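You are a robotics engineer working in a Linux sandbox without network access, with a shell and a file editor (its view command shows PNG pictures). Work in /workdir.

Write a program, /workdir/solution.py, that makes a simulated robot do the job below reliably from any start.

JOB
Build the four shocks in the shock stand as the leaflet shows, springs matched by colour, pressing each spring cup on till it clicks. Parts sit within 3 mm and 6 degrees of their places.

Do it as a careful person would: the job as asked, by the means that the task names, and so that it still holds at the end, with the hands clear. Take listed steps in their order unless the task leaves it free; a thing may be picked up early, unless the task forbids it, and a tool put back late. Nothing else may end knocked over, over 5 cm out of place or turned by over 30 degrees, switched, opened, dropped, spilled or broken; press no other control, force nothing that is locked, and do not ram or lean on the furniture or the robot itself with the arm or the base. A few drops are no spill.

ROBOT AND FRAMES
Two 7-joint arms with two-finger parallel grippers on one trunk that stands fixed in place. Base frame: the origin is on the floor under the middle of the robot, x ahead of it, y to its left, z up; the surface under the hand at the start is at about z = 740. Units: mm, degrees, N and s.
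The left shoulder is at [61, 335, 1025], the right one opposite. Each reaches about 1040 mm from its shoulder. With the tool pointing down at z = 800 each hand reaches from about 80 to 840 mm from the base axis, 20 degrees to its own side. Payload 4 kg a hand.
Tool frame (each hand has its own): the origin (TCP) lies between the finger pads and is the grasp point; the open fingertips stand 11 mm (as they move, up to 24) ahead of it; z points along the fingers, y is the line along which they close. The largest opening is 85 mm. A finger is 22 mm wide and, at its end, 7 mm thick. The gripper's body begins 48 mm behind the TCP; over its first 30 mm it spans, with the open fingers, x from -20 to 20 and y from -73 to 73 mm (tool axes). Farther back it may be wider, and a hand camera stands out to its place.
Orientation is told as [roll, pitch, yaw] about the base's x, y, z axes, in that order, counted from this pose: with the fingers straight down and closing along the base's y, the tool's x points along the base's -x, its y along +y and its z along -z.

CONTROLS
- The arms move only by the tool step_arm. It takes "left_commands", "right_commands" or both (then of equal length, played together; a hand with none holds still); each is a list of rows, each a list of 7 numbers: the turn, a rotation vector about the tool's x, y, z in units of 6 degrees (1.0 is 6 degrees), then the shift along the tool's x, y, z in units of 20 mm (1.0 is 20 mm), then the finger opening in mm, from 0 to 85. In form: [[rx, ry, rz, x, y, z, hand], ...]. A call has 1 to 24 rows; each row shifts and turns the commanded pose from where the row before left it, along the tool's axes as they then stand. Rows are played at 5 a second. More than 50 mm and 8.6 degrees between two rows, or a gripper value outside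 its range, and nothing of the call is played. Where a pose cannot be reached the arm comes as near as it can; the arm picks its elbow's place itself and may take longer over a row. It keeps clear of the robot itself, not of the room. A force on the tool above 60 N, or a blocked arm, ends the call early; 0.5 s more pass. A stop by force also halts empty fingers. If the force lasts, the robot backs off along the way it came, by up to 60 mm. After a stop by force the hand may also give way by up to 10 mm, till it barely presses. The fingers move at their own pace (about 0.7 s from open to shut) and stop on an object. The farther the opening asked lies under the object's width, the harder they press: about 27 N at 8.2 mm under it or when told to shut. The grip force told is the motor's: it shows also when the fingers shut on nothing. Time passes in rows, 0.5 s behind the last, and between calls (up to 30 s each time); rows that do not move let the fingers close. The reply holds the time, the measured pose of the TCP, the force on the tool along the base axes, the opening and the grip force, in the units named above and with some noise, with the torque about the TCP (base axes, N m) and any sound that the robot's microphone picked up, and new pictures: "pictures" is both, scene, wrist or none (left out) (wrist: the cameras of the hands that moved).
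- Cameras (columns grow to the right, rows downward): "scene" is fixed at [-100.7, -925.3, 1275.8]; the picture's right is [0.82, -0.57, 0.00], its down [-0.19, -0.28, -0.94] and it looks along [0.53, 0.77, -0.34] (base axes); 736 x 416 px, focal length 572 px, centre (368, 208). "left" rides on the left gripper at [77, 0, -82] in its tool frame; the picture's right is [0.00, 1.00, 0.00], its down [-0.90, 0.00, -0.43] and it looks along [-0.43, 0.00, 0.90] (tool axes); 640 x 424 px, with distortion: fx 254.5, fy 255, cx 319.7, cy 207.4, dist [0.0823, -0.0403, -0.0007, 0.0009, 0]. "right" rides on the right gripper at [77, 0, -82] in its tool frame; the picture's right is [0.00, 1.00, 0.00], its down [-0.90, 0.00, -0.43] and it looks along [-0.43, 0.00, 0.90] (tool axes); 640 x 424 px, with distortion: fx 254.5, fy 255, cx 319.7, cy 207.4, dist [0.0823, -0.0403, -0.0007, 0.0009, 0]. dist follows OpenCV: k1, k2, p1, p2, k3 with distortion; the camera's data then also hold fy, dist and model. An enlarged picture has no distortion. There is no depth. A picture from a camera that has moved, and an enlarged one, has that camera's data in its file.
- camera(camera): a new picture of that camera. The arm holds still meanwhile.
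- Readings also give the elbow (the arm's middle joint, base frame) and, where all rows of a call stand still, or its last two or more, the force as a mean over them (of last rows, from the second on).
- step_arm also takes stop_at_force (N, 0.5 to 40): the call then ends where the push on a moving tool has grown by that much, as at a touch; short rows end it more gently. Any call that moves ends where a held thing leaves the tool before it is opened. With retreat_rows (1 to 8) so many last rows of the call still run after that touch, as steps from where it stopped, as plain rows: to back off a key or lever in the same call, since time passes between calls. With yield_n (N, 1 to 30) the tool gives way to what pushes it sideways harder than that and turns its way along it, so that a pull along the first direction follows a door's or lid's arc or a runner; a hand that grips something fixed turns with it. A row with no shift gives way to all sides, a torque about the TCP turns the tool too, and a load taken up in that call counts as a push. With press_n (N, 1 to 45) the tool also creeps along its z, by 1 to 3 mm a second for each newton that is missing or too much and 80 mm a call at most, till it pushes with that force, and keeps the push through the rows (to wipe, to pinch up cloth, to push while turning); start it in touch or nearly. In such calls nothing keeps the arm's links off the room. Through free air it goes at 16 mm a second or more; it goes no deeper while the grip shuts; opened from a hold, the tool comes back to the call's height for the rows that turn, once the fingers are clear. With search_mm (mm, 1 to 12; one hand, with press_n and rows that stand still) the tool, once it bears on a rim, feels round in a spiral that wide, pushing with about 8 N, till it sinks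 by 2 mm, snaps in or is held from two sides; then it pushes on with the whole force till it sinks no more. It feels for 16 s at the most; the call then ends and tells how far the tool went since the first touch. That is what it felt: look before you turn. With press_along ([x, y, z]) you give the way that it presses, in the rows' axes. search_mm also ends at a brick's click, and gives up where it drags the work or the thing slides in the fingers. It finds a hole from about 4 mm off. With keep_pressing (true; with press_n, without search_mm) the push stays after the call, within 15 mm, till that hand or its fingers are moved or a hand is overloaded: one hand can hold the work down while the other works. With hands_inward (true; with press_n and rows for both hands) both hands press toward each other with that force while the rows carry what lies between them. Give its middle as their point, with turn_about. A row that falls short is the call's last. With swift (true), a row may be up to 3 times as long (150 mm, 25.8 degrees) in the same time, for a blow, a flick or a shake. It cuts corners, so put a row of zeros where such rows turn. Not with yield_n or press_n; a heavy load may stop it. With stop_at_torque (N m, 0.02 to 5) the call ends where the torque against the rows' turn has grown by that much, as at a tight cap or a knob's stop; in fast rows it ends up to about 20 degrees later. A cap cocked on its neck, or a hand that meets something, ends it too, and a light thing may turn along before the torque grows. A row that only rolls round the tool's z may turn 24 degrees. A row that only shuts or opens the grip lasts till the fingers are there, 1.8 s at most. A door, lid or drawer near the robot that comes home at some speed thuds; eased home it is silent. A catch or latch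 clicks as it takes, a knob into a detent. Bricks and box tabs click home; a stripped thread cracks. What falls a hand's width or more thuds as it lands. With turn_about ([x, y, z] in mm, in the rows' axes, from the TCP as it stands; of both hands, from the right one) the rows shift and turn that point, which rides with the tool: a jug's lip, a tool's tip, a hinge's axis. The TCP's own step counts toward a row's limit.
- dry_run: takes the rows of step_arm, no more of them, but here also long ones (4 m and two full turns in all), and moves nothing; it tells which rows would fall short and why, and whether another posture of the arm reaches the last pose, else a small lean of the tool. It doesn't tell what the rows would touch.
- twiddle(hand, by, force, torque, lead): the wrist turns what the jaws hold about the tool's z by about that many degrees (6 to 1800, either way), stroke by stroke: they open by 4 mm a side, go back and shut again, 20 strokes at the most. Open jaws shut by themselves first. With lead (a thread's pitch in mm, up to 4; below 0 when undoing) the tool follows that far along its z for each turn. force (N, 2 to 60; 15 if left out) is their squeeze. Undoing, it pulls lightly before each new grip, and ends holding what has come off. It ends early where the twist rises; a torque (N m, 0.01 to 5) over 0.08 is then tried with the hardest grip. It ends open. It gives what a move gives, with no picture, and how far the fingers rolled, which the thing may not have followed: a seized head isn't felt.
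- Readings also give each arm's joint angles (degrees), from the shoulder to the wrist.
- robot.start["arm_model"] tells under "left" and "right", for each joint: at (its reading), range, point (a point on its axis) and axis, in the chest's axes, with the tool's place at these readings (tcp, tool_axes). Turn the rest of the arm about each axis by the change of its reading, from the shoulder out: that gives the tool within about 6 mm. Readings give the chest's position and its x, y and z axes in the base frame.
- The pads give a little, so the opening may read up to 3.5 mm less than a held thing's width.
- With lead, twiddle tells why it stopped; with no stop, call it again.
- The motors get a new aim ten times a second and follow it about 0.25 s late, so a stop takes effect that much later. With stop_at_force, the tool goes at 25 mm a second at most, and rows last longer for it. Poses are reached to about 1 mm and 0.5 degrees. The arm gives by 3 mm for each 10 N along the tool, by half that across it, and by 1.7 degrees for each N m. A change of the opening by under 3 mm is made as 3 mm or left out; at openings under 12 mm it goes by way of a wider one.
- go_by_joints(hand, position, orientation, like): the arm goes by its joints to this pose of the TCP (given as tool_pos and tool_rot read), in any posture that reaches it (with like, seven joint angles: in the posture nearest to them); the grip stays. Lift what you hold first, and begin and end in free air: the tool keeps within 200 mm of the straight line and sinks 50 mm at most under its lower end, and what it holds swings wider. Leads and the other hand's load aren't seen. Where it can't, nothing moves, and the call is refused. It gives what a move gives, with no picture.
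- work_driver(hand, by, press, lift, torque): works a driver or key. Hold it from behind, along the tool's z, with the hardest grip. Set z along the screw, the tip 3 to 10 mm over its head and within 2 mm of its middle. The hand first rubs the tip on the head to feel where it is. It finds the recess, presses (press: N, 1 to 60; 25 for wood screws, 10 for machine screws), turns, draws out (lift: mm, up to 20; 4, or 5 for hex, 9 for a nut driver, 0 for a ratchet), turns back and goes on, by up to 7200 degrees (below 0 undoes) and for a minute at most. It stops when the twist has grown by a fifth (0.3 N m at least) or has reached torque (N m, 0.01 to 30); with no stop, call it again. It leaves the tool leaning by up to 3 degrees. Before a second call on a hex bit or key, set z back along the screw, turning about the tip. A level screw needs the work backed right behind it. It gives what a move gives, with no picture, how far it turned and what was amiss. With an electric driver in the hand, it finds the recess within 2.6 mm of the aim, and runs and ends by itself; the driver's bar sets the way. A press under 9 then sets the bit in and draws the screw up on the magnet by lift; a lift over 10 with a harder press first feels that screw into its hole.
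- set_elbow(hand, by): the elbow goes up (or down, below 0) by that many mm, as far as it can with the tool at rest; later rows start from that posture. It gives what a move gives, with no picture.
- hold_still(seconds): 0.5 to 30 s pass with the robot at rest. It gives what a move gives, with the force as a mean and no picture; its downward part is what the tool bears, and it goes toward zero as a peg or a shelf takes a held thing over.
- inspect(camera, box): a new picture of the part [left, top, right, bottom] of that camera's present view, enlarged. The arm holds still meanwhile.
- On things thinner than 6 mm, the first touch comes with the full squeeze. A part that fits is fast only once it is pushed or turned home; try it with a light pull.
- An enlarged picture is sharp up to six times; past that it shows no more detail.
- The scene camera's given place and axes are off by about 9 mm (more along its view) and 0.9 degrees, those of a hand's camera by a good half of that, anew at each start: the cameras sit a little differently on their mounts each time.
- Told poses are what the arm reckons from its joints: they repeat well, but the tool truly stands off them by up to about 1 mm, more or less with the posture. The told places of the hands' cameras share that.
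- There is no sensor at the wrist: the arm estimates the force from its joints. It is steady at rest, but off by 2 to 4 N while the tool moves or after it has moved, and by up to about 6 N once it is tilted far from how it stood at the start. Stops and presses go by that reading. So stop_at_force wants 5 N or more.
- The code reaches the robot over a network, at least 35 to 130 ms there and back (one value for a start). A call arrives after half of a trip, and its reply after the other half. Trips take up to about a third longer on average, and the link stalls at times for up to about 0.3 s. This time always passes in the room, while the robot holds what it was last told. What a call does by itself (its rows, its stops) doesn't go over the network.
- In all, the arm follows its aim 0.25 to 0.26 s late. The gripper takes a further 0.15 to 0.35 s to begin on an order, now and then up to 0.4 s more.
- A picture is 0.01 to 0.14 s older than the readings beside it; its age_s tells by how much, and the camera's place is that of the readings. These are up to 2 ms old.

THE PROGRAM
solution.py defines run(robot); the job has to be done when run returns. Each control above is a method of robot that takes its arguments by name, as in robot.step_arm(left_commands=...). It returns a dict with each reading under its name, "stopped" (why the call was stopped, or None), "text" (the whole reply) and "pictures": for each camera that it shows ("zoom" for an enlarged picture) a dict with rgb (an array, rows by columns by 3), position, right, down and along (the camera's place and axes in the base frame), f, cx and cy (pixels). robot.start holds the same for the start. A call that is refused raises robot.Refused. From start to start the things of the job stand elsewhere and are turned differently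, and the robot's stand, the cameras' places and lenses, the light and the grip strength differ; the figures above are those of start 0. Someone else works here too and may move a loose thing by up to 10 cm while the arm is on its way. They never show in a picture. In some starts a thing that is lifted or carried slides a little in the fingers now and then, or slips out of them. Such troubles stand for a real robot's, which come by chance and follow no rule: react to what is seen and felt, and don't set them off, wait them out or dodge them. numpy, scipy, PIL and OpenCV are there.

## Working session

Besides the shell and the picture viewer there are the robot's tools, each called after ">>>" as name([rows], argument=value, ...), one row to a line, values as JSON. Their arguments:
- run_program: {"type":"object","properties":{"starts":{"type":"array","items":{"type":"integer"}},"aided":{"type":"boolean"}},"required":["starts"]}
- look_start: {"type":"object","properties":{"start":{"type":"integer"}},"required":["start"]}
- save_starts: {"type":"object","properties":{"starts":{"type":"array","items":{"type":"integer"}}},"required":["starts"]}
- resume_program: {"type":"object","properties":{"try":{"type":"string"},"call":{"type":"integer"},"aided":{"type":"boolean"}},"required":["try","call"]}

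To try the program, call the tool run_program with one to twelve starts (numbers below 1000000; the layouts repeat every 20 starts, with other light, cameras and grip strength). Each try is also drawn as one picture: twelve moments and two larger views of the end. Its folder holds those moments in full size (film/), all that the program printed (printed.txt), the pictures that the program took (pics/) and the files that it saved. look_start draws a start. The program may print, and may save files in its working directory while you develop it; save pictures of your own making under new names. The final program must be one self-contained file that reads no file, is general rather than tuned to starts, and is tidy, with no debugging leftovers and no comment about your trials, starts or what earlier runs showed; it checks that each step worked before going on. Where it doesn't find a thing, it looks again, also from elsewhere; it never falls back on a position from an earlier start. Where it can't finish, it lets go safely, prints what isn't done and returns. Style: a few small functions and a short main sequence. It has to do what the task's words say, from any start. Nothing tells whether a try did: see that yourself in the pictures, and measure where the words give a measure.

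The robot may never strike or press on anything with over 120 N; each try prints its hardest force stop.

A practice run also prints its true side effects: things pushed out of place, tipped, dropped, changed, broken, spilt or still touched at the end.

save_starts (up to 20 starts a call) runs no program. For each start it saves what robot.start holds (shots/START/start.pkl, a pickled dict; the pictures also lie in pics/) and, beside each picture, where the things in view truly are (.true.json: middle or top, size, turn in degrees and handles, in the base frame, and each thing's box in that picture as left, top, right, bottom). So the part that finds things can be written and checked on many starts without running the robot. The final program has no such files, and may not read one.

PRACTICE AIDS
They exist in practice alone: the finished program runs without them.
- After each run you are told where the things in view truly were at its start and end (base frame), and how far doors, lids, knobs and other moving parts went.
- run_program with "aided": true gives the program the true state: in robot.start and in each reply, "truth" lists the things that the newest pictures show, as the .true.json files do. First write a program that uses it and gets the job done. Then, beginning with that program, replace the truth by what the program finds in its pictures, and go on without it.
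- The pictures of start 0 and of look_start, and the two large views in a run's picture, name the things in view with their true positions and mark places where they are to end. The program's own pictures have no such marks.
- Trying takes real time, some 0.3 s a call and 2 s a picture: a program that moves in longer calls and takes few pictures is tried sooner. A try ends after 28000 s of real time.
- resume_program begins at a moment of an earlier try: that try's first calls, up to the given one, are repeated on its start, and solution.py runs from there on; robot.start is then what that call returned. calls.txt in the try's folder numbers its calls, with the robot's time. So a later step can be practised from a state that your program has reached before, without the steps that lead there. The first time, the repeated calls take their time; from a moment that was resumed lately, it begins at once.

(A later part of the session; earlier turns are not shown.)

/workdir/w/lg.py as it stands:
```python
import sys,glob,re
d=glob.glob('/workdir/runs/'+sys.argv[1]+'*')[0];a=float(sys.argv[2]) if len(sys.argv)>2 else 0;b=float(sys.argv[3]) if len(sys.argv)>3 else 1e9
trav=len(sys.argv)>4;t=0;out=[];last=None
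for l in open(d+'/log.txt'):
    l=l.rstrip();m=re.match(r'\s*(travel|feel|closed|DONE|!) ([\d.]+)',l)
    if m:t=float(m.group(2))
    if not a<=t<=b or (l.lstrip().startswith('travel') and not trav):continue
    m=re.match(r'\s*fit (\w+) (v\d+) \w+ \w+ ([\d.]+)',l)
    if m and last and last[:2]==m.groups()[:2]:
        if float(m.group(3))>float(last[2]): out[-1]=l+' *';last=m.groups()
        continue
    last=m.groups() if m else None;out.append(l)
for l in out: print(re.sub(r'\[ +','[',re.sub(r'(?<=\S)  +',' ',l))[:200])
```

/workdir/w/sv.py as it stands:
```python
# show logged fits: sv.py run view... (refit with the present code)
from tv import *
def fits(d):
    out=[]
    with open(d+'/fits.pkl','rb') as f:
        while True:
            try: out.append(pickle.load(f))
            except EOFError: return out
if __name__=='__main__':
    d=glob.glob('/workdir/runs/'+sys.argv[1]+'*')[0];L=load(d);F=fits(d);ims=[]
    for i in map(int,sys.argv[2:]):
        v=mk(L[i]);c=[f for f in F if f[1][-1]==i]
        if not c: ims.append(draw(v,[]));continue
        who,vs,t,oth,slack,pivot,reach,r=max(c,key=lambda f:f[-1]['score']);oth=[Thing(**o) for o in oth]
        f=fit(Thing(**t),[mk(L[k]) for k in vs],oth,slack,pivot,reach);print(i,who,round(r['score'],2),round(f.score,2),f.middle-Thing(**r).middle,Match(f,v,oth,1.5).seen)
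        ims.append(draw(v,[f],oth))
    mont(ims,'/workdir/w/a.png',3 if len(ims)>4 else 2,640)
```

```bash
cd /workdir; python3 w/lg.py 010_start46 0 420 | cut -c1-190
```

```text
CAL left [-8.4 0.5 10.6 0.3 0.6 0.2] err [0.5 -1. -0. ] tilt 0/0 yaw 105.0 v6
  scan [480. 387.9 755. ] 160 v6 cpu 5.6
      shock orange 0.80 at [491.8 405.5 763.2] ax [100 -5 0] err [1.8 -0.5 -0.8] tilt 90/90
      shock orange 0.78 at [489.2 359.7 763.7] ax [100 -6 0] err [2.2 -0.3 -0.3] tilt 90/90
      shock blue 0.69 at [485.8 451.7 763.5] ax [100 -7 0] err [2.8 -1.3 -0.5] tilt 90/90
      shock blue 0.67 at [477.8 314.3 764.9] ax [100 -5 0] err [2.8 -0.7 0.9] tilt 90/90
CAL right [4.9 0.1 2.5 0.6 -0.8 -0.4] err [1. 0.7 -0. ] tilt 0/0 yaw 104.9 v14
  scan [480. -130.3 755. ] 160 v14 cpu 4.1
      spring orange 0.98 at [619.1 -194.6 749.3] ax [100 -4 0] err [1.1 0.4 -2.7] tilt 90/90
      spring blue 0.98 at [577.1 -142.6 770.2] ax [0 0 100] err [1.1 0.4 -2.8] tilt 0/0
      cup dark 0.97 at [490.5 -96. 751.3] ax [0 0 100] err [0.5 1. -0.7] tilt 0/0
      spring blue 0.96 at [550.8 -96.1 771.6] ax [0 0 100] err [0.8 0.9 -1.4] tilt 0/0
      cup dark 0.93 at [490.4 -142.1 751.5] ax [0 0 100] err [0.4 0.9 -0.5] tilt 0/0
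      spring orange 0.75 at [506.8 -47.3 779.5] ax [0 0 100] err [0.8 0.7 -2.5] tilt 0/0
      cup dark 0.74 at [490.4 -189.3 752.9] ax [3 -38 93] err [0.4 -0.3 0.9] tilt 22/0
      cup dark 0.57 at [458.1 -15.7 747.9] ax [5 -13 99] err [1.1 0.3 -1.1] tilt 8/23
  scan [485.8 451.7 755. ] 85 v16 cpu 5.2
      shock orange 0.77 at [491.7 405.9 762.1] ax [100 -6 0] err [1.7 -0.1 -1.9] tilt 90/90
      shock blue 0.75 at [485.3 452.8 761.8] ax [100 -6 0] err [2.3 -0.2 -2.2] tilt 90/90
  pick left shock blue 0.75 at [485.3 452.8 761.8] ax [100 -6 0] heldax [100. 0. 0.] yaw 177 cpu 0.0
    fit pick v18 shock blue 0.82 at [483.8 452.5 761.4] ax [100 -6 1] moved [-1.5 -0.4 -0.3] 0.4 err [0.8 -0.5 -2.6] tilt 90/90
    feel 97.3 left goal [474.8 453. 776.3] off [1.2 0.9 0.6] F 1.0
  closed 99.3 left 19.2 F 1.8 grip 26.0
  handover shock blue 0.82 at [430. 0. 965.] ax [0 -71 71] heldax [14. 0. -99.] cpu 0.2
    fit measure_held v19 shock blue 0.90 at [428.5 0.9 965.5] ax [-1 -71 71] moved [-0.1 0.6 0.2] 0.2 err [0.5 -1.1 -1.5] tilt 45/45
    feel 114.0 right goal [427.9 -39.7 1010.8] off [0.2 -0.2 0.1] F 1.3
  closed 116.2 right 8.9 F 2.0 grip 25.9
    fit renew_stand v20 stand both 0.94 at [554.6 130.7 757. ] ax [0 0 100] moved [0.6 1. 0. ] 0.0 err [1.6 1.7 -0. ] tilt 0/0
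    fit measure_held v21 shock blue 0.92 at [568.3 65.4 956.1] ax [1 0 100] moved [-2.3 -0.6 -0.5] 0.7 err [0.3 0.4 0.1] tilt 0/1
    feel 133.8 right goal [569.7 66.6 905.2] off [0.6 0. -0.9] F -0.1
    fit renew_stand v22 stand both 0.94 at [554.2 129.8 757. ] ax [0 0 100] moved [-0.4 -0.9 0. ] 0.0 err [1.2 0.8 -0. ] tilt 0/0
    fit measure_held v23 shock blue 0.88 at [572.3 67.1 842.2] ax [0 0 100] moved [-0.1 0.3 -0.9] 0.1 err [0.3 0.1 -0.8] tilt 0/1
    feel 137.7 right goal [569.5 65.5 866.1] off [0.2 0.2 1.2] F 3.5
    fit is_seated v24 shock blue 0.86 at [571.3 65.9 805.8] ax [0 0 100] moved [-0. -0.1 -0.2] 0.1 err [0.3 0.9 -0.2] tilt 0/0
DONE 141.1 shock -66
  scan [477.8 314.3 755. ] 85 v25 cpu 4.9
      shock orange 0.78 at [489.4 359.7 762.7] ax [100 -5 0] err [2.4 -0.3 -1.3] tilt 90/90
      shock blue 0.69 at [477.7 314.3 762.7] ax [100 -6 0] err [2.7 -0.7 -1.3] tilt 90/90
      cup dark 0.59 at [539.4 404. 755.4] ax [3 -23 97] err [82.4 420. 6.4] tilt 14/23
  pick left shock blue 0.69 at [477.7 314.3 762.7] ax [100 -6 0] heldax [100. 0. 0.] yaw 177 cpu 0.0
    fit pick v27 shock blue 0.86 at [476. 314. 762.2] ax [100 -6 2] moved [-1.7 -0.3 -0.6] 0.9 err [1. -1. -1.8] tilt 89/90
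    feel 160.2 left goal [467.1 314.6 777. ] off [-0.1 -0.1 -0.2] F 2.0
  closed 162.3 left 19.2 F 2.0 grip 26.0
  handover shock blue 0.86 at [430. 0. 965.] ax [0 -71 71] heldax [14. 0. -99.] cpu 0.1
    fit measure_held v28 shock blue 0.90 at [429.9 -0.3 963.8] ax [0 -72 70] moved [-0.4 0.2 -1. ] 0.5 err [0.9 -1.3 -1.2] tilt 46/46
    feel 177.5 right goal [429.7 -41.4 1008.7] off [-0.1 -0.4 0.4] F 0.0
  closed 179.8 right 8.9 F 0.7 grip 26.0
    fit renew_stand v29 stand both 0.91 at [554.3 130.5 757. ] ax [0 0 100] moved [0.1 0.7 0. ] 0.0 err [1.3 1.5 -0. ] tilt 0/0
    fit measure_held v30 shock blue 0.92 at [558.2 107.8 955.1] ax [1 0 100] moved [-1.6 -0.6 -0.6] 0.7 err [0.2 -0.2 -0.9] tilt 1/1
    feel 196.4 right goal [558.2 109.3 905.3] off [0.8 -1. -1.1] F 0.1
    fit renew_stand v31 stand both 0.92 at [554.4 129.5 757. ] ax [0 0 100] moved [0.1 -1. 0. ] 0.0 err [1.4 0.5 -0. ] tilt 0/0
    fit measure_held v32 shock blue 0.88 at [560.4 108.2 842.6] ax [-1 0 100] moved [-0.5 0. -0.3] 0.4 err [0.4 0.2 -1.4] tilt 1/1
    feel 200.3 right goal [559.2 108.6 865.6] off [-0. 0. 1.3] F 0.8
    fit is_seated v33 shock blue 0.85 at [560. 108.1 805.8] ax [0 0 100] moved [-0.1 -0.1 -0.2] 0.1 err [1. 0.1 -0.2] tilt 0/0
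DONE 203.7 shock -22
  scan [489.4 359.7 755. ] 85 v34 cpu 2.3
      shock orange 0.76 at [492.1 405.6 762.6] ax [100 -5 0] err [2.1 -0.4 -1.4] tilt 90/90
      shock orange 0.71 at [489.6 359.7 762.9] ax [100 -5 0] err [2.6 -0.3 -1.1] tilt 90/90
  pick left shock orange 0.71 at [489.6 359.7 762.9] ax [100 -5 0] heldax [100. 0. 0.] yaw 177 cpu 0.0
    fit pick v36 shock orange 0.79 at [487.8 359.7 762.1] ax [100 -6 1] moved [-1.8 -0. -0.7] 0.6 err [0.8 -0.3 -1.9] tilt 90/90
    feel 219.1 left goal [469.8 360.8 777. ] off [-0.9 -0.3 -0.3] F 2.2
  closed 221.2 left 19.2 F 1.8 grip 25.5
     ! 223.9 left [470.1 361. 915.3] F 1.6 w 0.0 stopped in row 4 (left hand): the held thing left the tool; the commanded pose is now the measured one thud
Trying again: the part left the fingers.
  scan [492.1 405.6 755. ] 85 v37 cpu 3.6
      shock orange 0.72 at [492. 405.3 762.9] ax [100 -5 0] err [2. -0.7 -1.1] tilt 90/90
      cup dark 0.38 at [536.3 322.4 750. ] ax [20 50 84] err [79.3 338.4 1. ] tilt 33/23
  pick left shock orange 0.72 at [492. 405.3 762.9] ax [100 -5 0] heldax [100. 0. 0.] yaw 177 cpu 0.0
    fit pick v39 shock orange 0.81 at [490.4 405.2 762.3] ax [100 -5 1] moved [-1.6 -0.1 -0.6] 0.5 err [0.4 -0.8 -1.7] tilt 90/90
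    feel 239.1 left goal [472.5 406.2 777.1] off [-0.1 -0.7 -0.4] F 1.7
  closed 241.2 left 19.2 F 0.5 grip 25.5
  handover shock orange 0.81 at [430. 0. 965.] ax [0 -82 57] heldax [-28. 0. -96.] cpu 0.2
    fit measure_held v40 shock orange 0.88 at [430.5 -0.2 963.5] ax [0 -82 57] moved [-0.3 0.2 -0.3] 0.0 err [0.5 -1.2 -1.5] tilt 55/55
    feel 254.1 right goal [430.7 -54.2 1009.5] off [-0.5 1.5 0.7] F 0.7
  closed 256.4 right 8.9 F 0.7 grip 26.5
     ! 264.7 right [527.5 122.5 1033.4] F 0.1 w 0.0 stopped in row 14 (right hand): the held thing left the tool; the commanded pose is now the measured one thud
Trying again: the part left the fingers.
  scan [480. 129.5 755. ] 160 v41 cpu 5.6
      shock orange 0.80 at [534.9 119.5 763.7] ax [80 52 29] err [0.9 1.5 -2.3] tilt 73/73
      cup dark 0.65 at [457.4 -16.1 748.7] ax [0 0 100] err [0.4 -0.1 -0.3] tilt 0/23
      spring orange 0.47 at [518.8 -28.3 754.3] ax [100 3 0] err [12.8 19.7 -27.7] tilt 90/0
  scan [534.9 119.5 755. ] 85 v43 cpu 4.5
      shock orange 0.80 at [535.5 119.5 764.6] ax [80 52 29] err [1.5 1.5 -1.4] tilt 73/73
  pick right shock orange 0.80 at [535.5 119.5 764.6] ax [80 52 29] heldax [91. 0. 41.] yaw -147 cpu 0.1
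    fit pick v45 shock orange 0.90 at [535.9 119.4 763.9] ax [80 52 30] moved [0.4 -0.1 -0.8] 0.5 err [1.9 1.4 -2.1] tilt 73/73
    feel 288.9 right goal [509.3 102. 772. ] off [-0.3 -0. 3.7] F 5.9
Trying again: the fingers did not close on the shock.
  scan [535.9 119.4 755. ] 85 v46 cpu 5.3
      shock orange 0.73 at [533.7 115.7 764. ] ax [81 52 27] err [1.7 0.7 -0. ] tilt 74/75
  pick left shock orange 0.73 at [533.7 115.7 764. ] ax [81 52 27] heldax [99. 0. 14.] yaw -147 cpu 0.0
    fit pick v48 shock orange 0.84 at [532.9 113.3 763. ] ax [81 52 27] moved [-0.7 -2.5 -1. ] 0.3 err [0.9 -1.7 -1. ] tilt 74/75
    feel 318.1 left goal [511.9 99.7 772.7] off [1.2 -0.6 1.7] F 5.0
  closed 320.4 left 19.2 F 6.5 grip 26.4
  handover shock orange 0.84 at [430. 0. 965.] ax [0 -82 57] heldax [-28. 0. -96.] cpu 0.2
    fit measure_held v49 shock orange 0.81 at [430.2 -0.7 963.2] ax [0 -83 56] moved [-0.4 0.1 -1.4] 1.0 err [0.2 -1.7 -1.8] tilt 56/56
    feel 333.6 right goal [430.3 -55.4 1008.4] off [-1.2 -0.3 -0.7] F 0.7
  closed 335.9 right 8.9 F -0.9 grip 25.4
    fit renew_stand v50 stand both 0.97 at [553.3 129.3 757. ] ax [0 0 100] moved [-1.1 -0.2 0. ] 0.0 err [0.3 0.3 -0. ] tilt 0/0
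    fit measure_held v51 shock orange 0.92 at [548.7 151.7 963.2] ax [0 1 100] moved [-0.3 0.7 -1.6] 0.3 err [1.7 0.7 -0.8] tilt 0/0
    feel 352.3 right goal [541. 148.7 925.7] off [-0.3 0.7 -0.2] F -0.8
    fit renew_stand v52 stand both 0.98 at [553.4 129.5 757. ] ax [0 0 100] moved [0.1 0.2 0. ] 0.0 err [0.4 0.5 -0. ] tilt 0/0
    fit measure_held v53 shock orange 0.84 at [547.3 151.7 852.9] ax [1 0 100] moved [0.3 0.1 0.2] 0.3 err [2.3 0.7 -1.1] tilt 1/1
    feel 356.2 right goal [540.5 148.6 885.5] off [0.3 -0.3 1. ] F 2.6
    fit is_seated v54 shock orange 0.71 at [548.5 150.8 814.3] ax [1 0 100] moved [0.8 0.1 -0.7] 0.6 err [1.5 0.8 -0.7] tilt 1/0
DONE 359.5 shock 22
  scan [480. 129.5 755. ] 160 v55 cpu 5.7
      spring orange 0.78 at [506.4 -47.7 778.8] ax [0 0 100] err [0.4 0.3 -3.2] tilt 0/0
      cup dark 0.70 at [457.5 -16. 748.6] ax [0 0 100] err [0.5 0. -0.4] tilt 0/23
  scan [480. 389.5 755. ] 160 v57 cpu 4.3
      shock orange 0.77 at [498.9 341.1 758.1] ax [93 -34 -14] err [1.9 -1.9 2.1] tilt 98/95
  scan [498.9 341.1 755. ] 85 v59 cpu 4.3
      shock orange 0.82 at [498.7 341.7 755.2] ax [93 -34 -10] err [1.7 -1.3 -0.8] tilt 96/95
  pick left shock orange 0.82 at [498.7 341.7 755.2] ax [93 -34 -10] heldax [100. 0. 0.] yaw 160 cpu 0.0
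    fit pick v61 shock orange 0.84 at [497.4 342.3 754.6] ax [93 -35 -9] moved [-1.3 0.6 -0.5] 0.5 err [0.4 -0.7 -1.4] tilt 95/95
    feel 395.6 left goal [481.8 348.1 771. ] off [0.1 -0.1 0.4] F 0.6
  closed 397.6 left 18.9 F 1.1 grip 25.7
     ! 398.9 left [481.7 347.9 821.2] F 0.1 w 0.0 stopped in row 4 (left hand): the held thing left the tool; the commanded pose is now the measured one
Trying again: the part left the fingers.
  scan [480. 129.5 755. ] 160 v62 cpu 4.4
      spring orange 0.80 at [506.3 -47.6 778.5] ax [0 0 100] err [0.3 0.4 -3.5] tilt 0/0
      cup dark 0.69 at [457.5 -16. 748.1] ax [0 0 100] err [0.5 0. -0.9] tilt 0/23
  scan [480. 389.5 755. ] 160 v64 cpu 4.2
      shock orange 0.58 at [520.5 349.1 756.1] ax [9 -100 0] err [0.5 -1.9 0.1] tilt 90/95
```

```bash
cd /workdir; ls runs/010_start46 runs/010_start46/film; cat runs/010_start46/printed.txt | head -50; cat w/tv.py; cat w/lv.py; cat w/mont.py; cat w/ed.py; cat w/mk.sh
```

```text
runs/010_start46:
calls.txt
film
film.png
fits.pkl
log.txt
pics
printed.txt
solution.py
views.pkl

runs/010_start46/film:
00_0s.png
01_28s.png
02_53s.png
03_81s.png
04_112s.png
05_140s.png
06_174s.png
07_219s.png
08_284s.png
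09_356s.png
10_442s.png
11_534s.png
224 Trying again: the part left the fingers.
265 Trying again: the part left the fingers.
294 Trying again: the fingers did not close on the shock.
399 Trying again: the part left the fingers.
436 Trying again: the fingers met something beside the shock.
452 Trying again: the fingers met something beside the shock.
468 Trying again: the fingers met something beside the shock.
482 Trying again: the fingers met something beside the shock.
499 Trying again: the fingers met something beside the shock.
514 Trying again: the fingers met something beside the shock.
529 Trying again: the fingers met something beside the shock.
529 Not done, 3 of 12 parts are in: a shock could not be put in.
import sys,pickle,time;sys.path.insert(0,'/workdir/w')
from lv import *;from mont import mont
src=''.join(open('/workdir/w/'+f).read() for f in('p1.py','p2.py','p3.py'))
exec(compile(src,'sol','exec'))
np.set_printoptions(precision=1,suppress=True,linewidth=200)
_wh={}
def mk(r,d=None,mount=None):
    a=Arm.__new__(Arm);a.eye=r['eye'];w=r['white']
    if w[0]==1:
        k=(d,r['side'])
        if k not in _wh:_wh[k]=white_of(cv2.imread(f"/workdir/runs/{d}/pics/000_{r['side']}.png")[:,:,::-1])
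        w=_wh[k]
    f=r.get('fingers')
    if f is None: f=corners(a.boxes(r['width'])[:4])@r['rot'].T+r['pos']
    p=pic(r);v=View(p,w,r['mount'] if mount is None else mount,f);v.rgb=p['rgb'];v.rec=r
    c=r['points'].mean(0);v.aim=c,np.abs(r['points']-c)[:,:2].max()
    return v
def draw(v,things,others=(),up=1):
    im=np.ascontiguousarray(v.rgb[:,:,::-1]);im=cv2.resize(im,None,fx=up,fy=up,interpolation=cv2.INTER_CUBIC)
    for f in v.fingers: cv2.polylines(im,[(v.project(f[v.hull(f)])*up).astype(np.int32)],True,(255,255,0),1)
    for t in things:
        oth=[o for o in others if o is not t]
        for shade,sort,pts,px,n,seen in outlines(t,v,oth):
            off,st=nearest_edges(v,shade,sort,px,n,v.scale(t.middle),1.5);ok=(st>.25)&(abs(off)<max(.7*v.scale(t.middle),1))
            for p,s,o in zip(px,seen,ok):
                if s: cv2.circle(im,tuple((((p+.5)*up-.5)*16).astype(int)),14,(0,255,0) if o else(255,0,255),-1,cv2.LINE_AA,4)
        cv2.putText(im,'%.2f'%t.score,tuple((v.project(t.middle)*up).astype(int)),0,.5,(255,255,255),1)
    return im
RUNS=['007_start24','008_start46','008_start34','008_start55','008_start16','008_start70']
def tr(r,name): return [t for t in r['truth'] if name in t['name']]
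import pickle,cv2,numpy as np,glob
def load(d):
    if isinstance(d,int): d=glob.glob('/workdir/runs/%03d_*'%d)[0]
    out=[]
    with open(d+'/views.pkl','rb') as f:
        while True:
            try: r=pickle.load(f)
            except EOFError: break
            out.append(r)
    return out
def rgb(r): return cv2.imdecode(r['pic']['rgb'],1)
def pic(r): p=dict(r['pic']);p['rgb']=rgb(r);return p
import sys,cv2,numpy as np
def mont(files,out,cols=2,w=None):
    ims=[cv2.imread(f) if isinstance(f,str) else f for f in files]
    if w: ims=[cv2.resize(i,(w,int(i.shape[0]*w/i.shape[1])),interpolation=cv2.INTER_AREA if w<i.shape[1] else cv2.INTER_CUBIC) for i in ims]
    H=max(i.shape[0] for i in ims);W=max(i.shape[1] for i in ims)
    rows=(len(ims)+cols-1)//cols
    m=np.zeros((rows*H,cols*W,3),np.uint8)
    for k,i in enumerate(ims):
        m[k//cols*H:k//cols*H+i.shape[0],k%cols*W:k%cols*W+i.shape[1]]=i
    cv2.imwrite(out,m)
if __name__=='__main__':
    mont(sys.argv[4:],sys.argv[1],int(sys.argv[2]),int(sys.argv[3]))
def ed(f,*pairs):
    p=open('/workdir/w/'+f).read()
    for a,b in zip(pairs[::2],pairs[1::2]):
        assert p.count(a)==1,(f,p.count(a),a)
        p=p.replace(a,b)
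    open('/workdir/w/'+f,'w').write(p)
def between(f,a,b,new):
    p=open('/workdir/w/'+f).read();i=p.index(a);j=p.index(b,i) if b else len(p)
    open('/workdir/w/'+f,'w').write(p[:i]+new+p[j:])
cd /workdir; cat w/p1.py w/p2.py w/p3.py w/p4.py w/dev.py > solution.py; python3 -c "import ast;ast.parse(open('solution.py').read())"
```

```bash
cd /workdir; python3 w/lg.py 010_start46 399 470 | cut -c1-190; grep -n "" runs/010_start46/calls.txt | sed -n 130,150p | cut -c1-250
```

```text
  scan [480. 129.5 755. ] 160 v62 cpu 4.4
      spring orange 0.80 at [506.3 -47.6 778.5] ax [0 0 100] err [0.3 0.4 -3.5] tilt 0/0
      cup dark 0.69 at [457.5 -16. 748.1] ax [0 0 100] err [0.5 0. -0.9] tilt 0/23
  scan [480. 389.5 755. ] 160 v64 cpu 4.2
      shock orange 0.58 at [520.5 349.1 756.1] ax [9 -100 0] err [0.5 -1.9 0.1] tilt 90/95
  scan [520.5 349.1 755. ] 85 v66 cpu 4.5
      shock orange 0.66 at [521. 349.4 754.2] ax [10 -99 -10] err [1. -1.6 -1.8] tilt 96/95
      cup dark 0.65 at [446.4 450.8 751.4] ax [0 0 100] err [-10.6 466.8 2.4] tilt 0/23
  pick left shock orange 0.66 at [521. 349.4 754.2] ax [10 -99 -10] heldax [100. 0. 0.] yaw 96 cpu 0.0
    fit pick v68 shock orange 0.69 at [520.3 350.8 753.8] ax [9 -99 -9] moved [-0.7 1.4 -0.4] 1.0 err [0.3 -0.2 -2.2] tilt 95/95
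     ! 436.0 left [519.6 367.1 787.6] F 3.4 w 32.7 stopped in row 6 (left hand): the force on the tool changed by as much as was asked; the commanded pose now lies on the row's line, as far 
    feel 436.0 left goal [518.7 367.4 770.2] off [0.9 -0.3 17.4] F 3.4
Trying again: the fingers met something beside the shock.
  scan [520.3 350.8 755. ] 85 v69 cpu 4.2
      shock orange 0.65 at [521.1 349.3 754.3] ax [10 -99 -10] err [1.1 -1.7 -1.7] tilt 96/95
      cup dark 0.63 at [521.9 453.8 750.7] ax [0 0 100] err [64.9 469.8 1.7] tilt 0/23
  pick left shock orange 0.65 at [521.1 349.3 754.3] ax [10 -99 -10] heldax [100. 0. 0.] yaw 96 cpu 0.0
    fit pick v71 shock orange 0.69 at [520.3 350.5 753.7] ax [9 -99 -8] moved [-0.8 1.1 -0.6] 1.2 err [0.3 -0.5 -2.3] tilt 95/95
     ! 451.6 left [519.3 367.4 788. ] F 3.7 w 32.7 stopped in row 6 (left hand): the force on the tool changed by as much as was asked; the commanded pose now lies on the row's line, as far 
    feel 451.6 left goal [518.8 367.1 769.9] off [0.5 0.3 18.1] F 3.7
Trying again: the fingers met something beside the shock.
  scan [520.3 350.5 755. ] 85 v72 cpu 4.1
      shock orange 0.62 at [521.1 349.6 753.6] ax [10 -99 -9] err [1.1 -1.4 -2.4] tilt 95/95
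      cup dark 0.68 at [521. 453.5 751. ] ax [0 0 100] err [64. 469.5 2. ] tilt 0/23
  pick left shock orange 0.62 at [521.1 349.6 753.6] ax [10 -99 -9] heldax [100. 0. 0.] yaw 96 cpu 0.0
    fit pick v74 shock orange 0.68 at [520.3 350.7 753.3] ax [9 -99 -9] moved [-0.8 1.1 -0.3] 0.7 err [0.3 -0.3 -2.7] tilt 95/95
     ! 467.9 left [519.8 367.4 787.7] F 3.2 w 33.2 stopped in row 7 (left hand): the force on the tool changed by as much as was asked; the commanded pose now lies on the row's line, as far 
    feel 467.9 left goal [518.8 367.3 769.7] off [1. 0.1 18. ] F 3.2
Trying again: the fingers met something beside the shock.
130:130 226.8 s step_arm
131:131 226.9 s inspect
132:132 228.2 s step_arm
133:133 228.5 s inspect
134:134 234.9 s step_arm
135:135 236.1 s step_arm
136:136 236.1 s inspect
137:137 236.9 s step_arm
138:138 239.1 s step_arm
139:139 239.8 s step_arm
140:140 241.2 s step_arm
141:141 242.7 s step_arm
142:142 244.0 s step_arm
143:143 247.2 s step_arm
144:144 247.2 s inspect
145:145 250.3 s step_arm
146:146 251.2 s step_arm
147:147 254.1 s step_arm
148:148 254.8 s step_arm
149:149 256.4 s step_arm
150:150 257.7 s step_arm
```

```bash
cd /workdir/w; python3 sv.py 010_start46 36 37 43 61 64 68
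```

```text
36 pick 0.79 0.79 [0. 0. 0.] 147
61 pick 0.84 0.84 [0. 0. 0.] 147
68 pick 0.69 0.69 [0. 0. 0.] 147
```

View /workdir/w/a.png

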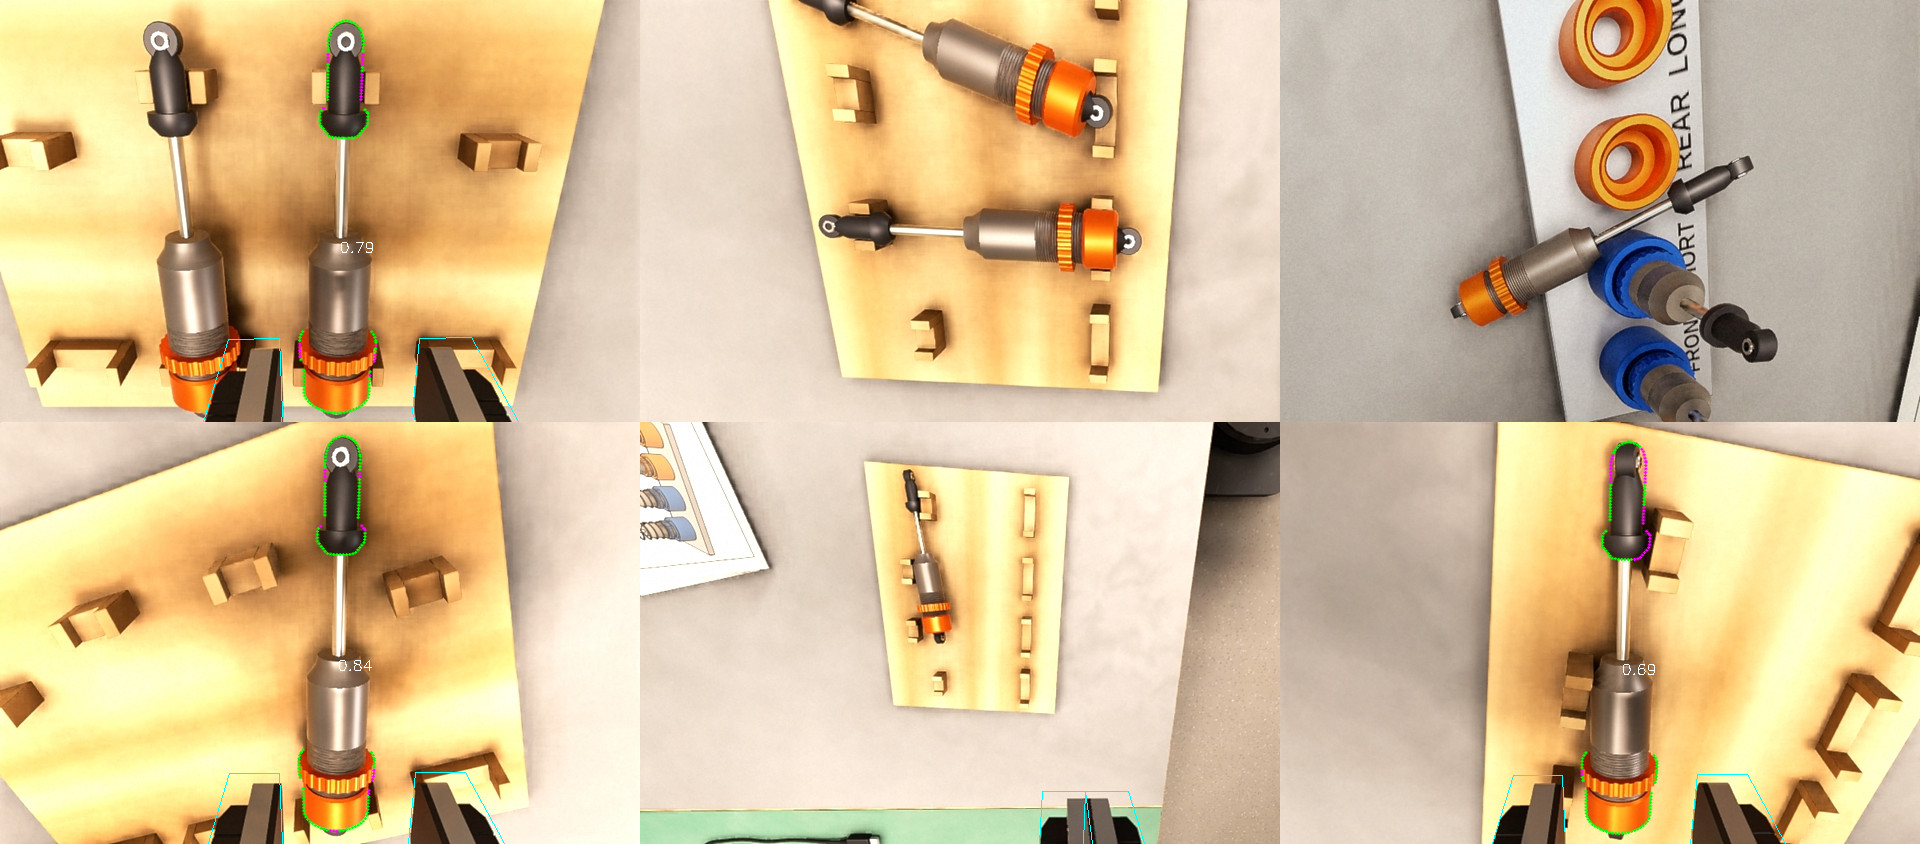

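```bash
cd /workdir; python3 w/lg.py 010_start55 100 420 | cut -c1-190
```

```text
CAL right [1.1 0.3 -4.8 -0.2 0.3 0.2] err [0.7 0.3 -0. ] tilt 0/0 yaw -83.1 v26
  scan [480. -126.7 755. ] 160 v26 cpu 5.4
      cup dark 0.92 at [392.6 -46.8 743.5] ax [0 0 100] err [1.6 1.2 -2.5] tilt 0/0
      spring orange 0.90 at [554.1 -218.3 780.4] ax [0 0 100] err [0.1 -2.3 -1.6] tilt 0/0
      spring blue 0.86 at [558.9 -172.6 771.1] ax [0 0 100] err [0.9 -1.6 -1.9] tilt 0/0
      spring blue 0.84 at [563.4 -126.6 771.4] ax [0 0 100] err [1.4 -1.6 -1.6] tilt 0/0
      spring orange 0.84 at [669.6 19.9 754.7] ax [7 98 16] err [9.6 48.9 2.7] tilt 81/90
      cup dark 0.64 at [494.2 -213.3 751.6] ax [-1 -33 94] err [0.2 -2.3 -0.4] tilt 19/0
      cup dark 0.61 at [523.2 -111.9 750.9] ax [24 -12 96] err [2.2 -1.9 -1.1] tilt 16/0
      cup dark 0.59 at [474.7 -149.3 751.4] ax [19 -17 97] err [1.7 -1.3 -0.6] tilt 15/0
      spring orange 0.58 at [657.6 -56.1 750.5] ax [18 98 0] err [-2.4 -27.1 -1.5] tilt 90/90
  scan [491.8 320.7 755. ] 85 v28 cpu 3.6
      shock blue 0.75 at [492.1 321.1 762.2] ax [99 -10 0] err [1.1 -0.9 -1.8] tilt 90/90
      shock orange 0.73 at [505.8 365.7 762.6] ax [100 -9 0] err [0.8 -1.3 -1.4] tilt 90/90
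      cup dark 0.79 at [506.3 414.8 751.2] ax [0 0 100] err [115.3 462.8 5.2] tilt 0/0
      shock orange 0.39 at [471.5 416.6 751.3] ax [6 99 9] err [-38.5 3.6 -12.7] tilt 85/90
  pick left shock blue 0.75 at [492.1 321.1 762.2] ax [99 -10 0] heldax [100. 0. 0.] yaw 174 cpu 0.0
    fit pick v30 shock blue 0.77 at [491.1 321.7 761.8] ax [99 -10 1] moved [-1. 0.6 -0.4] 0.6 err [0.1 -0.3 -2.2] tilt 89/90
    feel 154.7 left goal [482.1 322.6 776.7] off [-0.3 -0.3 0. ] F 1.4
  closed 157.1 left 19.2 F 1.5 grip 31.9
  handover shock blue 0.77 at [430. 0. 965.] ax [0 -82 57] heldax [28. 0. -96.] cpu 0.1
    fit measure_held v31 shock blue 0.83 at [431.9 -2.9 961.1] ax [1 -82 57] moved [0.7 -2.5 -3.6] 0.4 err [-0.1 -1.9 -1.9] tilt 55/56
    feel 172.7 right goal [432.2 -49.7 1001.6] off [0.8 -0.4 -0.5] F 1.0
  closed 174.9 right 9.0 F 1.7 grip 30.9
    fit renew_stand v32 stand both 0.89 at [536.6 135.2 757. ] ax [0 0 100] moved [-1.1 1.9 0. ] 0.0 err [-0.4 2.2 -0. ] tilt 0/0
    fit measure_held v33 shock blue 0.70 at [527.7 199.4 955.3] ax [1 1 100] moved [-2.2 1.6 -0.1] 0.7 err [0.7 1.4 1.3] tilt 1/0
    feel 192.3 right goal [522.7 198.2 905.2] off [0.7 0.4 -0.3] F 1.6
    fit renew_stand v34 stand both 0.93 at [537. 134.4 757. ] ax [0 0 100] moved [0.4 -0.7 0. ] 0.0 err [0. 1.4 -0. ] tilt 0/0
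    fit measure_held v35 shock blue 0.80 at [526.5 200.4 842.9] ax [6 0 100] moved [-2.3 -0.7 -0.7] 3.5 err [-2.5 1.4 -0.1] tilt 4/0
     ! 196.1 right [521.5 198.6 879.8] F 3.9 w 9.0 stopped in row 10 (right hand): the force on the tool changed by as much as was asked; the commanded pose now lies on the row's line, as fa
    feel 196.1 right goal [522. 198.1 865.6] off [-0.5 0.5 14.2] F 3.9
Trying again: the shock caught on the way to its seat.
    fit renew_stand v36 stand both 0.91 at [536.6 134.7 757. ] ax [0 0 100] moved [-0.4 0.2 0. ] 0.0 err [-0.4 1.7 -0. ] tilt 0/0
    fit measure_held v37 shock blue 0.70 at [531. 200.6 955. ] ax [-6 1 100] moved [1.8 0.2 0.3] 3.3 err [-0. 1.6 0. ] tilt 3/3
    feel 207.9 right goal [522.9 197.6 905.8] off [1.1 0.9 0.4] F -0.1
    fit renew_stand v38 stand both 0.93 at [536.6 134.5 757. ] ax [0 0 100] moved [-0. -0.2 0. ] 0.0 err [-0.4 1.5 -0. ] tilt 0/0
    fit measure_held v39 shock blue 0.76 at [527.2 200.7 843.9] ax [5 1 100] moved [-2.2 0. -0.5] 2.9 err [-1.8 1.7 -0.1] tilt 3/0
     ! 212.0 right [521.7 198.3 879.8] F 0.9 w 9.0 stopped in row 11 (right hand): the force on the tool changed by as much as was asked; the commanded pose now lies on the row's line, as fa
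    feel 212.0 right goal [522.3 197.4 866. ] off [-0.6 0.9 13.8] F 0.9
Trying again: the shock caught on the way to its seat.
    fit renew_stand v40 stand both 0.89 at [536.9 134.9 757. ] ax [0 0 100] moved [0.3 0.4 0. ] 0.0 err [-0.1 1.9 -0. ] tilt 0/0
    fit measure_held v41 shock blue 0.72 at [530.6 199.6 955.2] ax [-5 0 100] moved [1.5 -0.8 0. ] 2.7 err [-0.4 1.6 0.2] tilt 3/3
    feel 223.9 right goal [523.5 198.1 906.3] off [-0.5 0.4 -0.1] F 0.7
    fit renew_stand v42 stand both 0.92 at [536.7 134.7 757. ] ax [0 0 100] moved [-0.1 -0.2 0. ] 0.0 err [-0.3 1.7 -0. ] tilt 0/0
    fit measure_held v43 shock blue 0.79 at [526.8 200.9 843. ] ax [5 -1 100] moved [-1.5 0.4 -0.9] 3.4 err [-2.2 0.9 -1. ] tilt 3/0
     ! 228.5 right [521.2 198.3 879.6] F 0.7 w 9.0 stopped in row 10 (right hand): the force on the tool changed by as much as was asked; the commanded pose now lies on the row's line, as fa
    feel 228.5 right goal [521.5 198.3 866.9] off [-0.3 0. 12.7] F 0.7
Trying again: the shock caught on the way to its seat.
     ! 244.6 right [361.3 -299.7 852.1] F 2.1 w 9.0 stopped in row 15 (right hand): the force on the tool changed by as much as was asked; the commanded pose now lies on the row's line, as f
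    feel 244.6 right goal [359.6 -299.9 848. ] off [1.7 0.2 4.1] F 2.1
  scan [346.2 -299.9 755. ] 85 v44 cpu 2.6
      shock blue 0.61 at [419.4 -290.4 747.7] ax [99 13 -11] err [2.4 -2.4 -2.3] tilt 96/97
  scan [480. 134.7 755. ] 160 v46 cpu 3.2
      cup dark 0.73 at [390. -46.7 747.3] ax [0 -14 99] err [-1. 1.3 1.3] tilt 8/0
      shock orange 0.47 at [660.9 -15. 749. ] ax [15 99 0] err [155.9 -382. -15. ] tilt 90/90
      spring blue 0.44 at [702.6 285.6 755. ] ax [-40 91 14] err [140.6 410.6 -18. ] tilt 82/0
  scan [419.4 -290.4 755. ] 85 v48 cpu 3.7
      shock orange 0.65 at [529. -195.2 752.5] ax [-74 67 0] err [24. -562.2 -11.5] tilt 90/90
      shock blue 0.64 at [419. -289.1 748.7] ax [99 13 -11] err [2. -1.1 -1.3] tilt 97/97
      cup dark 0.48 at [494.7 -213. 756. ] ax [12 -1 99] err [0.7 -2. 4. ] tilt 7/0
  pick right shock blue 0.64 at [419. -289.1 748.7] ax [99 13 -11] heldax [100. 0. 0.] yaw -173 cpu 0.0
    fit pick v50 shock blue 0.86 at [417.4 -287.8 748.2] ax [99 13 -10] moved [-1.6 1.2 -0.5] 0.8 err [0.4 0.2 -1.8] tilt 96/97
    feel 278.4 right goal [410. -289.1 763.9] off [-0.5 0.6 0.8] F 3.2
  closed 280.6 right 19.2 F 8.5 grip 31.6
  handover shock blue 0.86 at [430. 0. 965.] ax [0 71 71] heldax [0. 0. -100.] cpu 0.2
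    fit measure_held v51 shock blue 0.90 at [429.1 1. 964.6] ax [0 71 70] moved [-0.6 0.9 -0.7] 0.8 err [-0.9 2. -2.4] tilt 46/45
    feel 293.0 left goal [429.4 43.6 1006.2] off [0. -0.1 0.1] F 1.8
  closed 295.2 left 9.0 F 0.8 grip 32.2
    fit renew_stand v52 stand both 0.91 at [537.8 131.8 757. ] ax [0 0 100] moved [1.1 -2.9 0. ] 0.0 err [0.8 -1.2 -0. ] tilt 0/0
    fit measure_held v53 shock blue 0.91 at [532.4 199.3 954.5] ax [0 0 100] moved [2.2 -0.1 -1.4] 0.1 err [-0.6 -0.7 -1.5] tilt 0/0
    feel 312.3 left goal [526.9 197.3 905.3] off [-0.2 0.7 -0.8] F 0.1
    fit renew_stand v54 stand both 0.95 at [537.5 131.9 757. ] ax [0 0 100] moved [-0.3 0.1 0. ] 0.0 err [0.5 -1.1 -0. ] tilt 0/0
    fit measure_held v55 shock blue 0.89 at [529.4 197.3 843. ] ax [-1 0 100] moved [0.5 -0.4 -0.2] 0.2 err [-0.6 -0.7 -2. ] tilt 1/0
    feel 316.2 left goal [526.4 197.7 865.5] off [-0.1 -0.6 0.4] F 1.1
    fit is_seated v56 shock blue 0.84 at [528.6 197.4 805.8] ax [0 0 100] moved [-0.1 0.1 -0.2] 0.1 err [0.6 -0.6 -0.2] tilt 0/0
DONE 319.8 shock -66
  scan [480. 131.9 755. ] 160 v57 cpu 3.6
      spring orange 0.92 at [657.8 -29.7 754.7] ax [20 98 0] err [-2.2 -0.7 2.7] tilt 90/90
      cup dark 0.73 at [390.1 -46.1 748.1] ax [1 -14 99] err [-0.9 1.9 2.1] tilt 8/0
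  scan [480. 391.9 755. ] 160 v59 cpu 4.0
      shock orange 0.68 at [510.3 410.1 764.4] ax [99 -9 -6] err [0.3 -2.9 0.4] tilt 93/90
      shock orange 0.66 at [505.6 364.7 763.8] ax [100 -10 0] err [0.6 -2.3 -0.2] tilt 90/90
      shock blue 0.64 at [506. 456.9 763.3] ax [100 -8 0] err [1. -3.1 -0.7] tilt 90/90
      cup dark 0.38 at [485.5 396.8 753.4] ax [6 85 52] err [94.5 444.8 7.4] tilt 59/0
  scan [506. 456.9 755. ] 85 v61 cpu 4.0
      shock orange 0.67 at [510.7 411.3 763.8] ax [99 -10 0] err [0.7 -1.7 -0.2] tilt 90/90
      shock blue 0.66 at [506.4 458. 763.3] ax [100 -10 0] err [1.4 -2. -0.7] tilt 90/90
      spring orange 0.58 at [465.9 371.8 793.5] ax [4 -14 99] err [-194.1 400.8 41.5] tilt 9/90
  pick left shock blue 0.66 at [506.4 458. 763.3] ax [100 -10 0] heldax [100. 0. 0.] yaw 174 cpu 0.0
    fit pick v63 shock blue 0.78 at [506.1 458.6 762.7] ax [99 -10 3] moved [-0.3 0.6 -0.5] 1.8 err [1.1 -1.4 -1.3] tilt 88/90
    feel 358.8 left goal [497.2 459.5 777.6] off [-0.1 0.4 -0.6] F 1.3
  closed 361.2 left 19.2 F 0.1 grip 31.9
  handover shock blue 0.78 at [430. 0. 965.] ax [0 -71 71] heldax [-14. 0. -99.] cpu 0.2
    fit measure_held v64 shock blue 0.86 at [431.3 -0.4 964. ] ax [0 -73 69] moved [0.3 -0.7 -1.3] 1.6 err [0.3 -1.4 -2. ] tilt 47/47
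    feel 374.7 right goal [431.3 -42.2 1008.3] off [-0.5 0.2 0.8] F 1.3
  closed 376.9 right 9.0 F 1.9 grip 31.7
    fit renew_stand v65 stand both 0.97 at [537.8 133.8 757. ] ax [0 0 100] moved [0.3 1.9 0. ] 0.0 err [0.8 0.8 -0. ] tilt 0/0
    fit measure_held v66 shock blue 0.93 at [532.7 153.6 954.3] ax [0 0 100] moved [-1.7 0.2 -1.6] 0.3 err [0.7 0.6 -0.7] tilt 0/0
    feel 395.6 right goal [533.6 155.2 906.5] off [1. -0.4 1.8] F 1.4
    fit renew_stand v67 stand both 0.98 at [537.1 133.8 757. ] ax [0 0 100] moved [-0.7 -0. 0. ] 0.0 err [0.1 0.8 -0. ] tilt 0/0
    fit measure_held v68 shock blue 0.90 at [535.9 155.6 846.2] ax [0 0 100] moved [-0.4 0.2 0.4] 0.3 err [0.9 0.6 -0.8] tilt 0/0
     ! 399.4 right [533.8 155.4 885. ] F 1.9 w 0.0 stopped in row 9 (right hand): the force on the tool changed by as much as was asked; the commanded pose now lies on the row's line, as far
Trying again: the part left the fingers.
     ! 400.2 right [532.7 155.9 907.3] F -0.1 w 0.0 stopped in row 3 (right hand): the held thing left the tool; the commanded pose is now the measured one
  scan [480. 133.8 755. ] 160 v69 cpu 5.8
      spring orange 0.88 at [660.4 -31.7 750. ] ax [20 98 0] err [0.4 -2.7 -2. ] tilt 90/90
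  scan [480. 393.8 755. ] 160 v71 cpu 3.8
      shock orange 0.69 at [506.5 365.3 761.6] ax [100 -10 0] err [1.5 -1.7 -2.4] tilt 90/90
      shock orange 0.65 at [511.2 411. 761.8] ax [100 -9 0] err [1.2 -2. -2.2] tilt 90/90
```

```bash
cd /workdir; python3 w/lg.py 010_start24 0 420 1 | cut -c1-190 | head -50; cat runs/010_start24/printed.txt
```

```text
        travel 3.2 left [400. 420. 1040.] w76 D478 lean0 q [-27 8 -13 100 2 73 103]
        travel 6.2 right [400. -420. 1040.] w75 D480 lean0 q [-61 14 -57 99 12 74 92]
        travel 8.5 left [410. 45.5 1032. ] w129 D554 lean0 q [20 23 -30 83 12 77 40]
        travel 9.9 left [520. 45.5 1032. ] w122 D629 lean0 q [18 36 -27 63 15 85 48]
        travel 14.4 left [469.5 72.3 867. ] w57 D510 lean0 q [8 41 -40 93 30 57 97]
        travel 18.2 left [444.7 86.7 947. ] w127 D513 lean0 q [15 28 -25 92 13 63 42]
        travel 22.3 left [422.6 68.4 867. ] w201 D475 lean0 q [31 31 -6 101 4 48 -24]
        travel 26.1 left [432.3 41.4 897. ] w273 D508 lean0 q [46 30 12 95 -8 55 -86]
        travel 34.2 left [410. 84.6 1032. ] w125 D534 lean0 q [21 19 -20 88 6 75 49]
        travel 35.5 left [520. 84.6 1032. ] w118 D612 lean0 q [18 31 -17 68 9 82 56]
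        travel 40.1 left [520. 344.6 1032. ] w88 D559 lean0 q [-12 22 -15 82 6 76 87]
        travel 41.3 left [410. 344.6 1032. ] w88 D472 lean0 q [-16 8 -15 101 2 71 89]
        travel 47.6 left [410. -175.4 1032. ] w145 D695 lean0 q [48 48 -23 39 17 96 27]
        travel 48.9 left [486.5 -138.3 1032. ] w137 D712 lean0 q [42 51 -23 31 18 99 37]
        travel 54.6 left [364. 214.6 1032. ] w111 D455 lean0 q [-1 4 -23 105 2 70 68]
        travel 56.3 left [254. 214.6 1032. ] w121 D390 lean0 q [0 -10 -24 117 -4 72 67]
        travel 60.9 left [254. -45.4 1032. ] w152 D532 lean0 q [32 23 -45 88 16 76 12]
        travel 62.1 left [364. -45.4 1032. ] w141 D581 lean0 q [26 30 -41 76 20 80 23]
        travel 67.1 left [474.5 70.4 867. ] w57 D515 lean0 q [2 46 -52 92 40 62 90]
        travel 71.5 left [449.7 84.8 947. ] w127 D518 lean0 q [7 31 -38 91 21 65 34]
        travel 75.0 left [427.7 66.4 867. ] w201 D480 lean0 q [23 33 -18 100 12 50 -32]
        travel 78.5 left [437.4 39.4 897. ] w272 D513 lean0 q [38 31 1 94 0 55 -92]
        travel 86.6 left [410. 84.5 1032. ] w125 D534 lean0 q [11 21 -34 87 12 76 44]
        travel 87.9 left [520. 84.5 1032. ] w118 D612 lean0 q [12 34 -31 67 17 84 50]
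        travel 92.1 left [520. 344.5 1032. ] w88 D559 lean0 q [-23 24 -31 82 12 77 81]
        travel 93.4 left [410. 344.5 1032. ] w88 D472 lean0 q [-30 9 -33 101 6 71 86]
        travel 100.4 left [410. -175.5 1032. ] w145 D695 lean0 q [45 49 -34 39 25 97 24]
        travel 102.5 left [486.5 -138.4 1032. ] w137 D712 lean0 q [40 53 -33 31 26 100 34]
        travel 108.0 left [364. 214.5 1032. ] w111 D455 lean0 q [-16 6 -40 104 4 71 65]
        travel 109.2 left [254. 214.5 1032. ] w121 D390 lean0 q [-18 -12 -38 117 -8 73 73]
        travel 114.5 left [254. -45.5 1032. ] w152 D532 lean0 q [26 25 -54 88 20 78 8]
        travel 115.8 left [364. -45.5 1032. ] w141 D581 lean0 q [22 33 -52 76 25 82 19]
        travel 121.3 left [473.9 72.3 867. ] w57 D513 lean0 q [-2 50 -61 92 47 67 85]
        travel 125.1 left [449.1 86.6 947. ] w127 D517 lean0 q [2 34 -49 92 28 67 28]
        travel 128.9 left [427.1 68.2 867. ] w201 D479 lean0 q [17 34 -28 100 19 51 -37]
        travel 133.8 left [436.9 41.2 897. ] w272 D512 lean0 q [31 31 -10 94 6 55 -98]
Not done, 0 of 12 parts are in: the left camera could not be calibrated.
        travel 141.2 left [400. 420. 1040.] w76 D478 lean0 q [-35 8 -23 100 3 73 102]
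134 Not done, 0 of 12 parts are in: the left camera could not be calibrated.
```

```bash
cd /workdir/w; python3 sv.py 010_start55 31 33 35 37 39 68
```

```text
31 measure_held 0.83 0.83 [0. 0. 0.] 106
33 measure_held 0.7 0.7 [0. 0. 0.] 42
35 measure_held 0.8 0.8 [0. 0. 0.] 30
37 measure_held 0.7 0.7 [0. 0. 0.] 41
39 measure_held 0.76 0.76 [0. 0. 0.] 29
68 measure_held 0.9 0.9 [0. 0. 0.] 45
```

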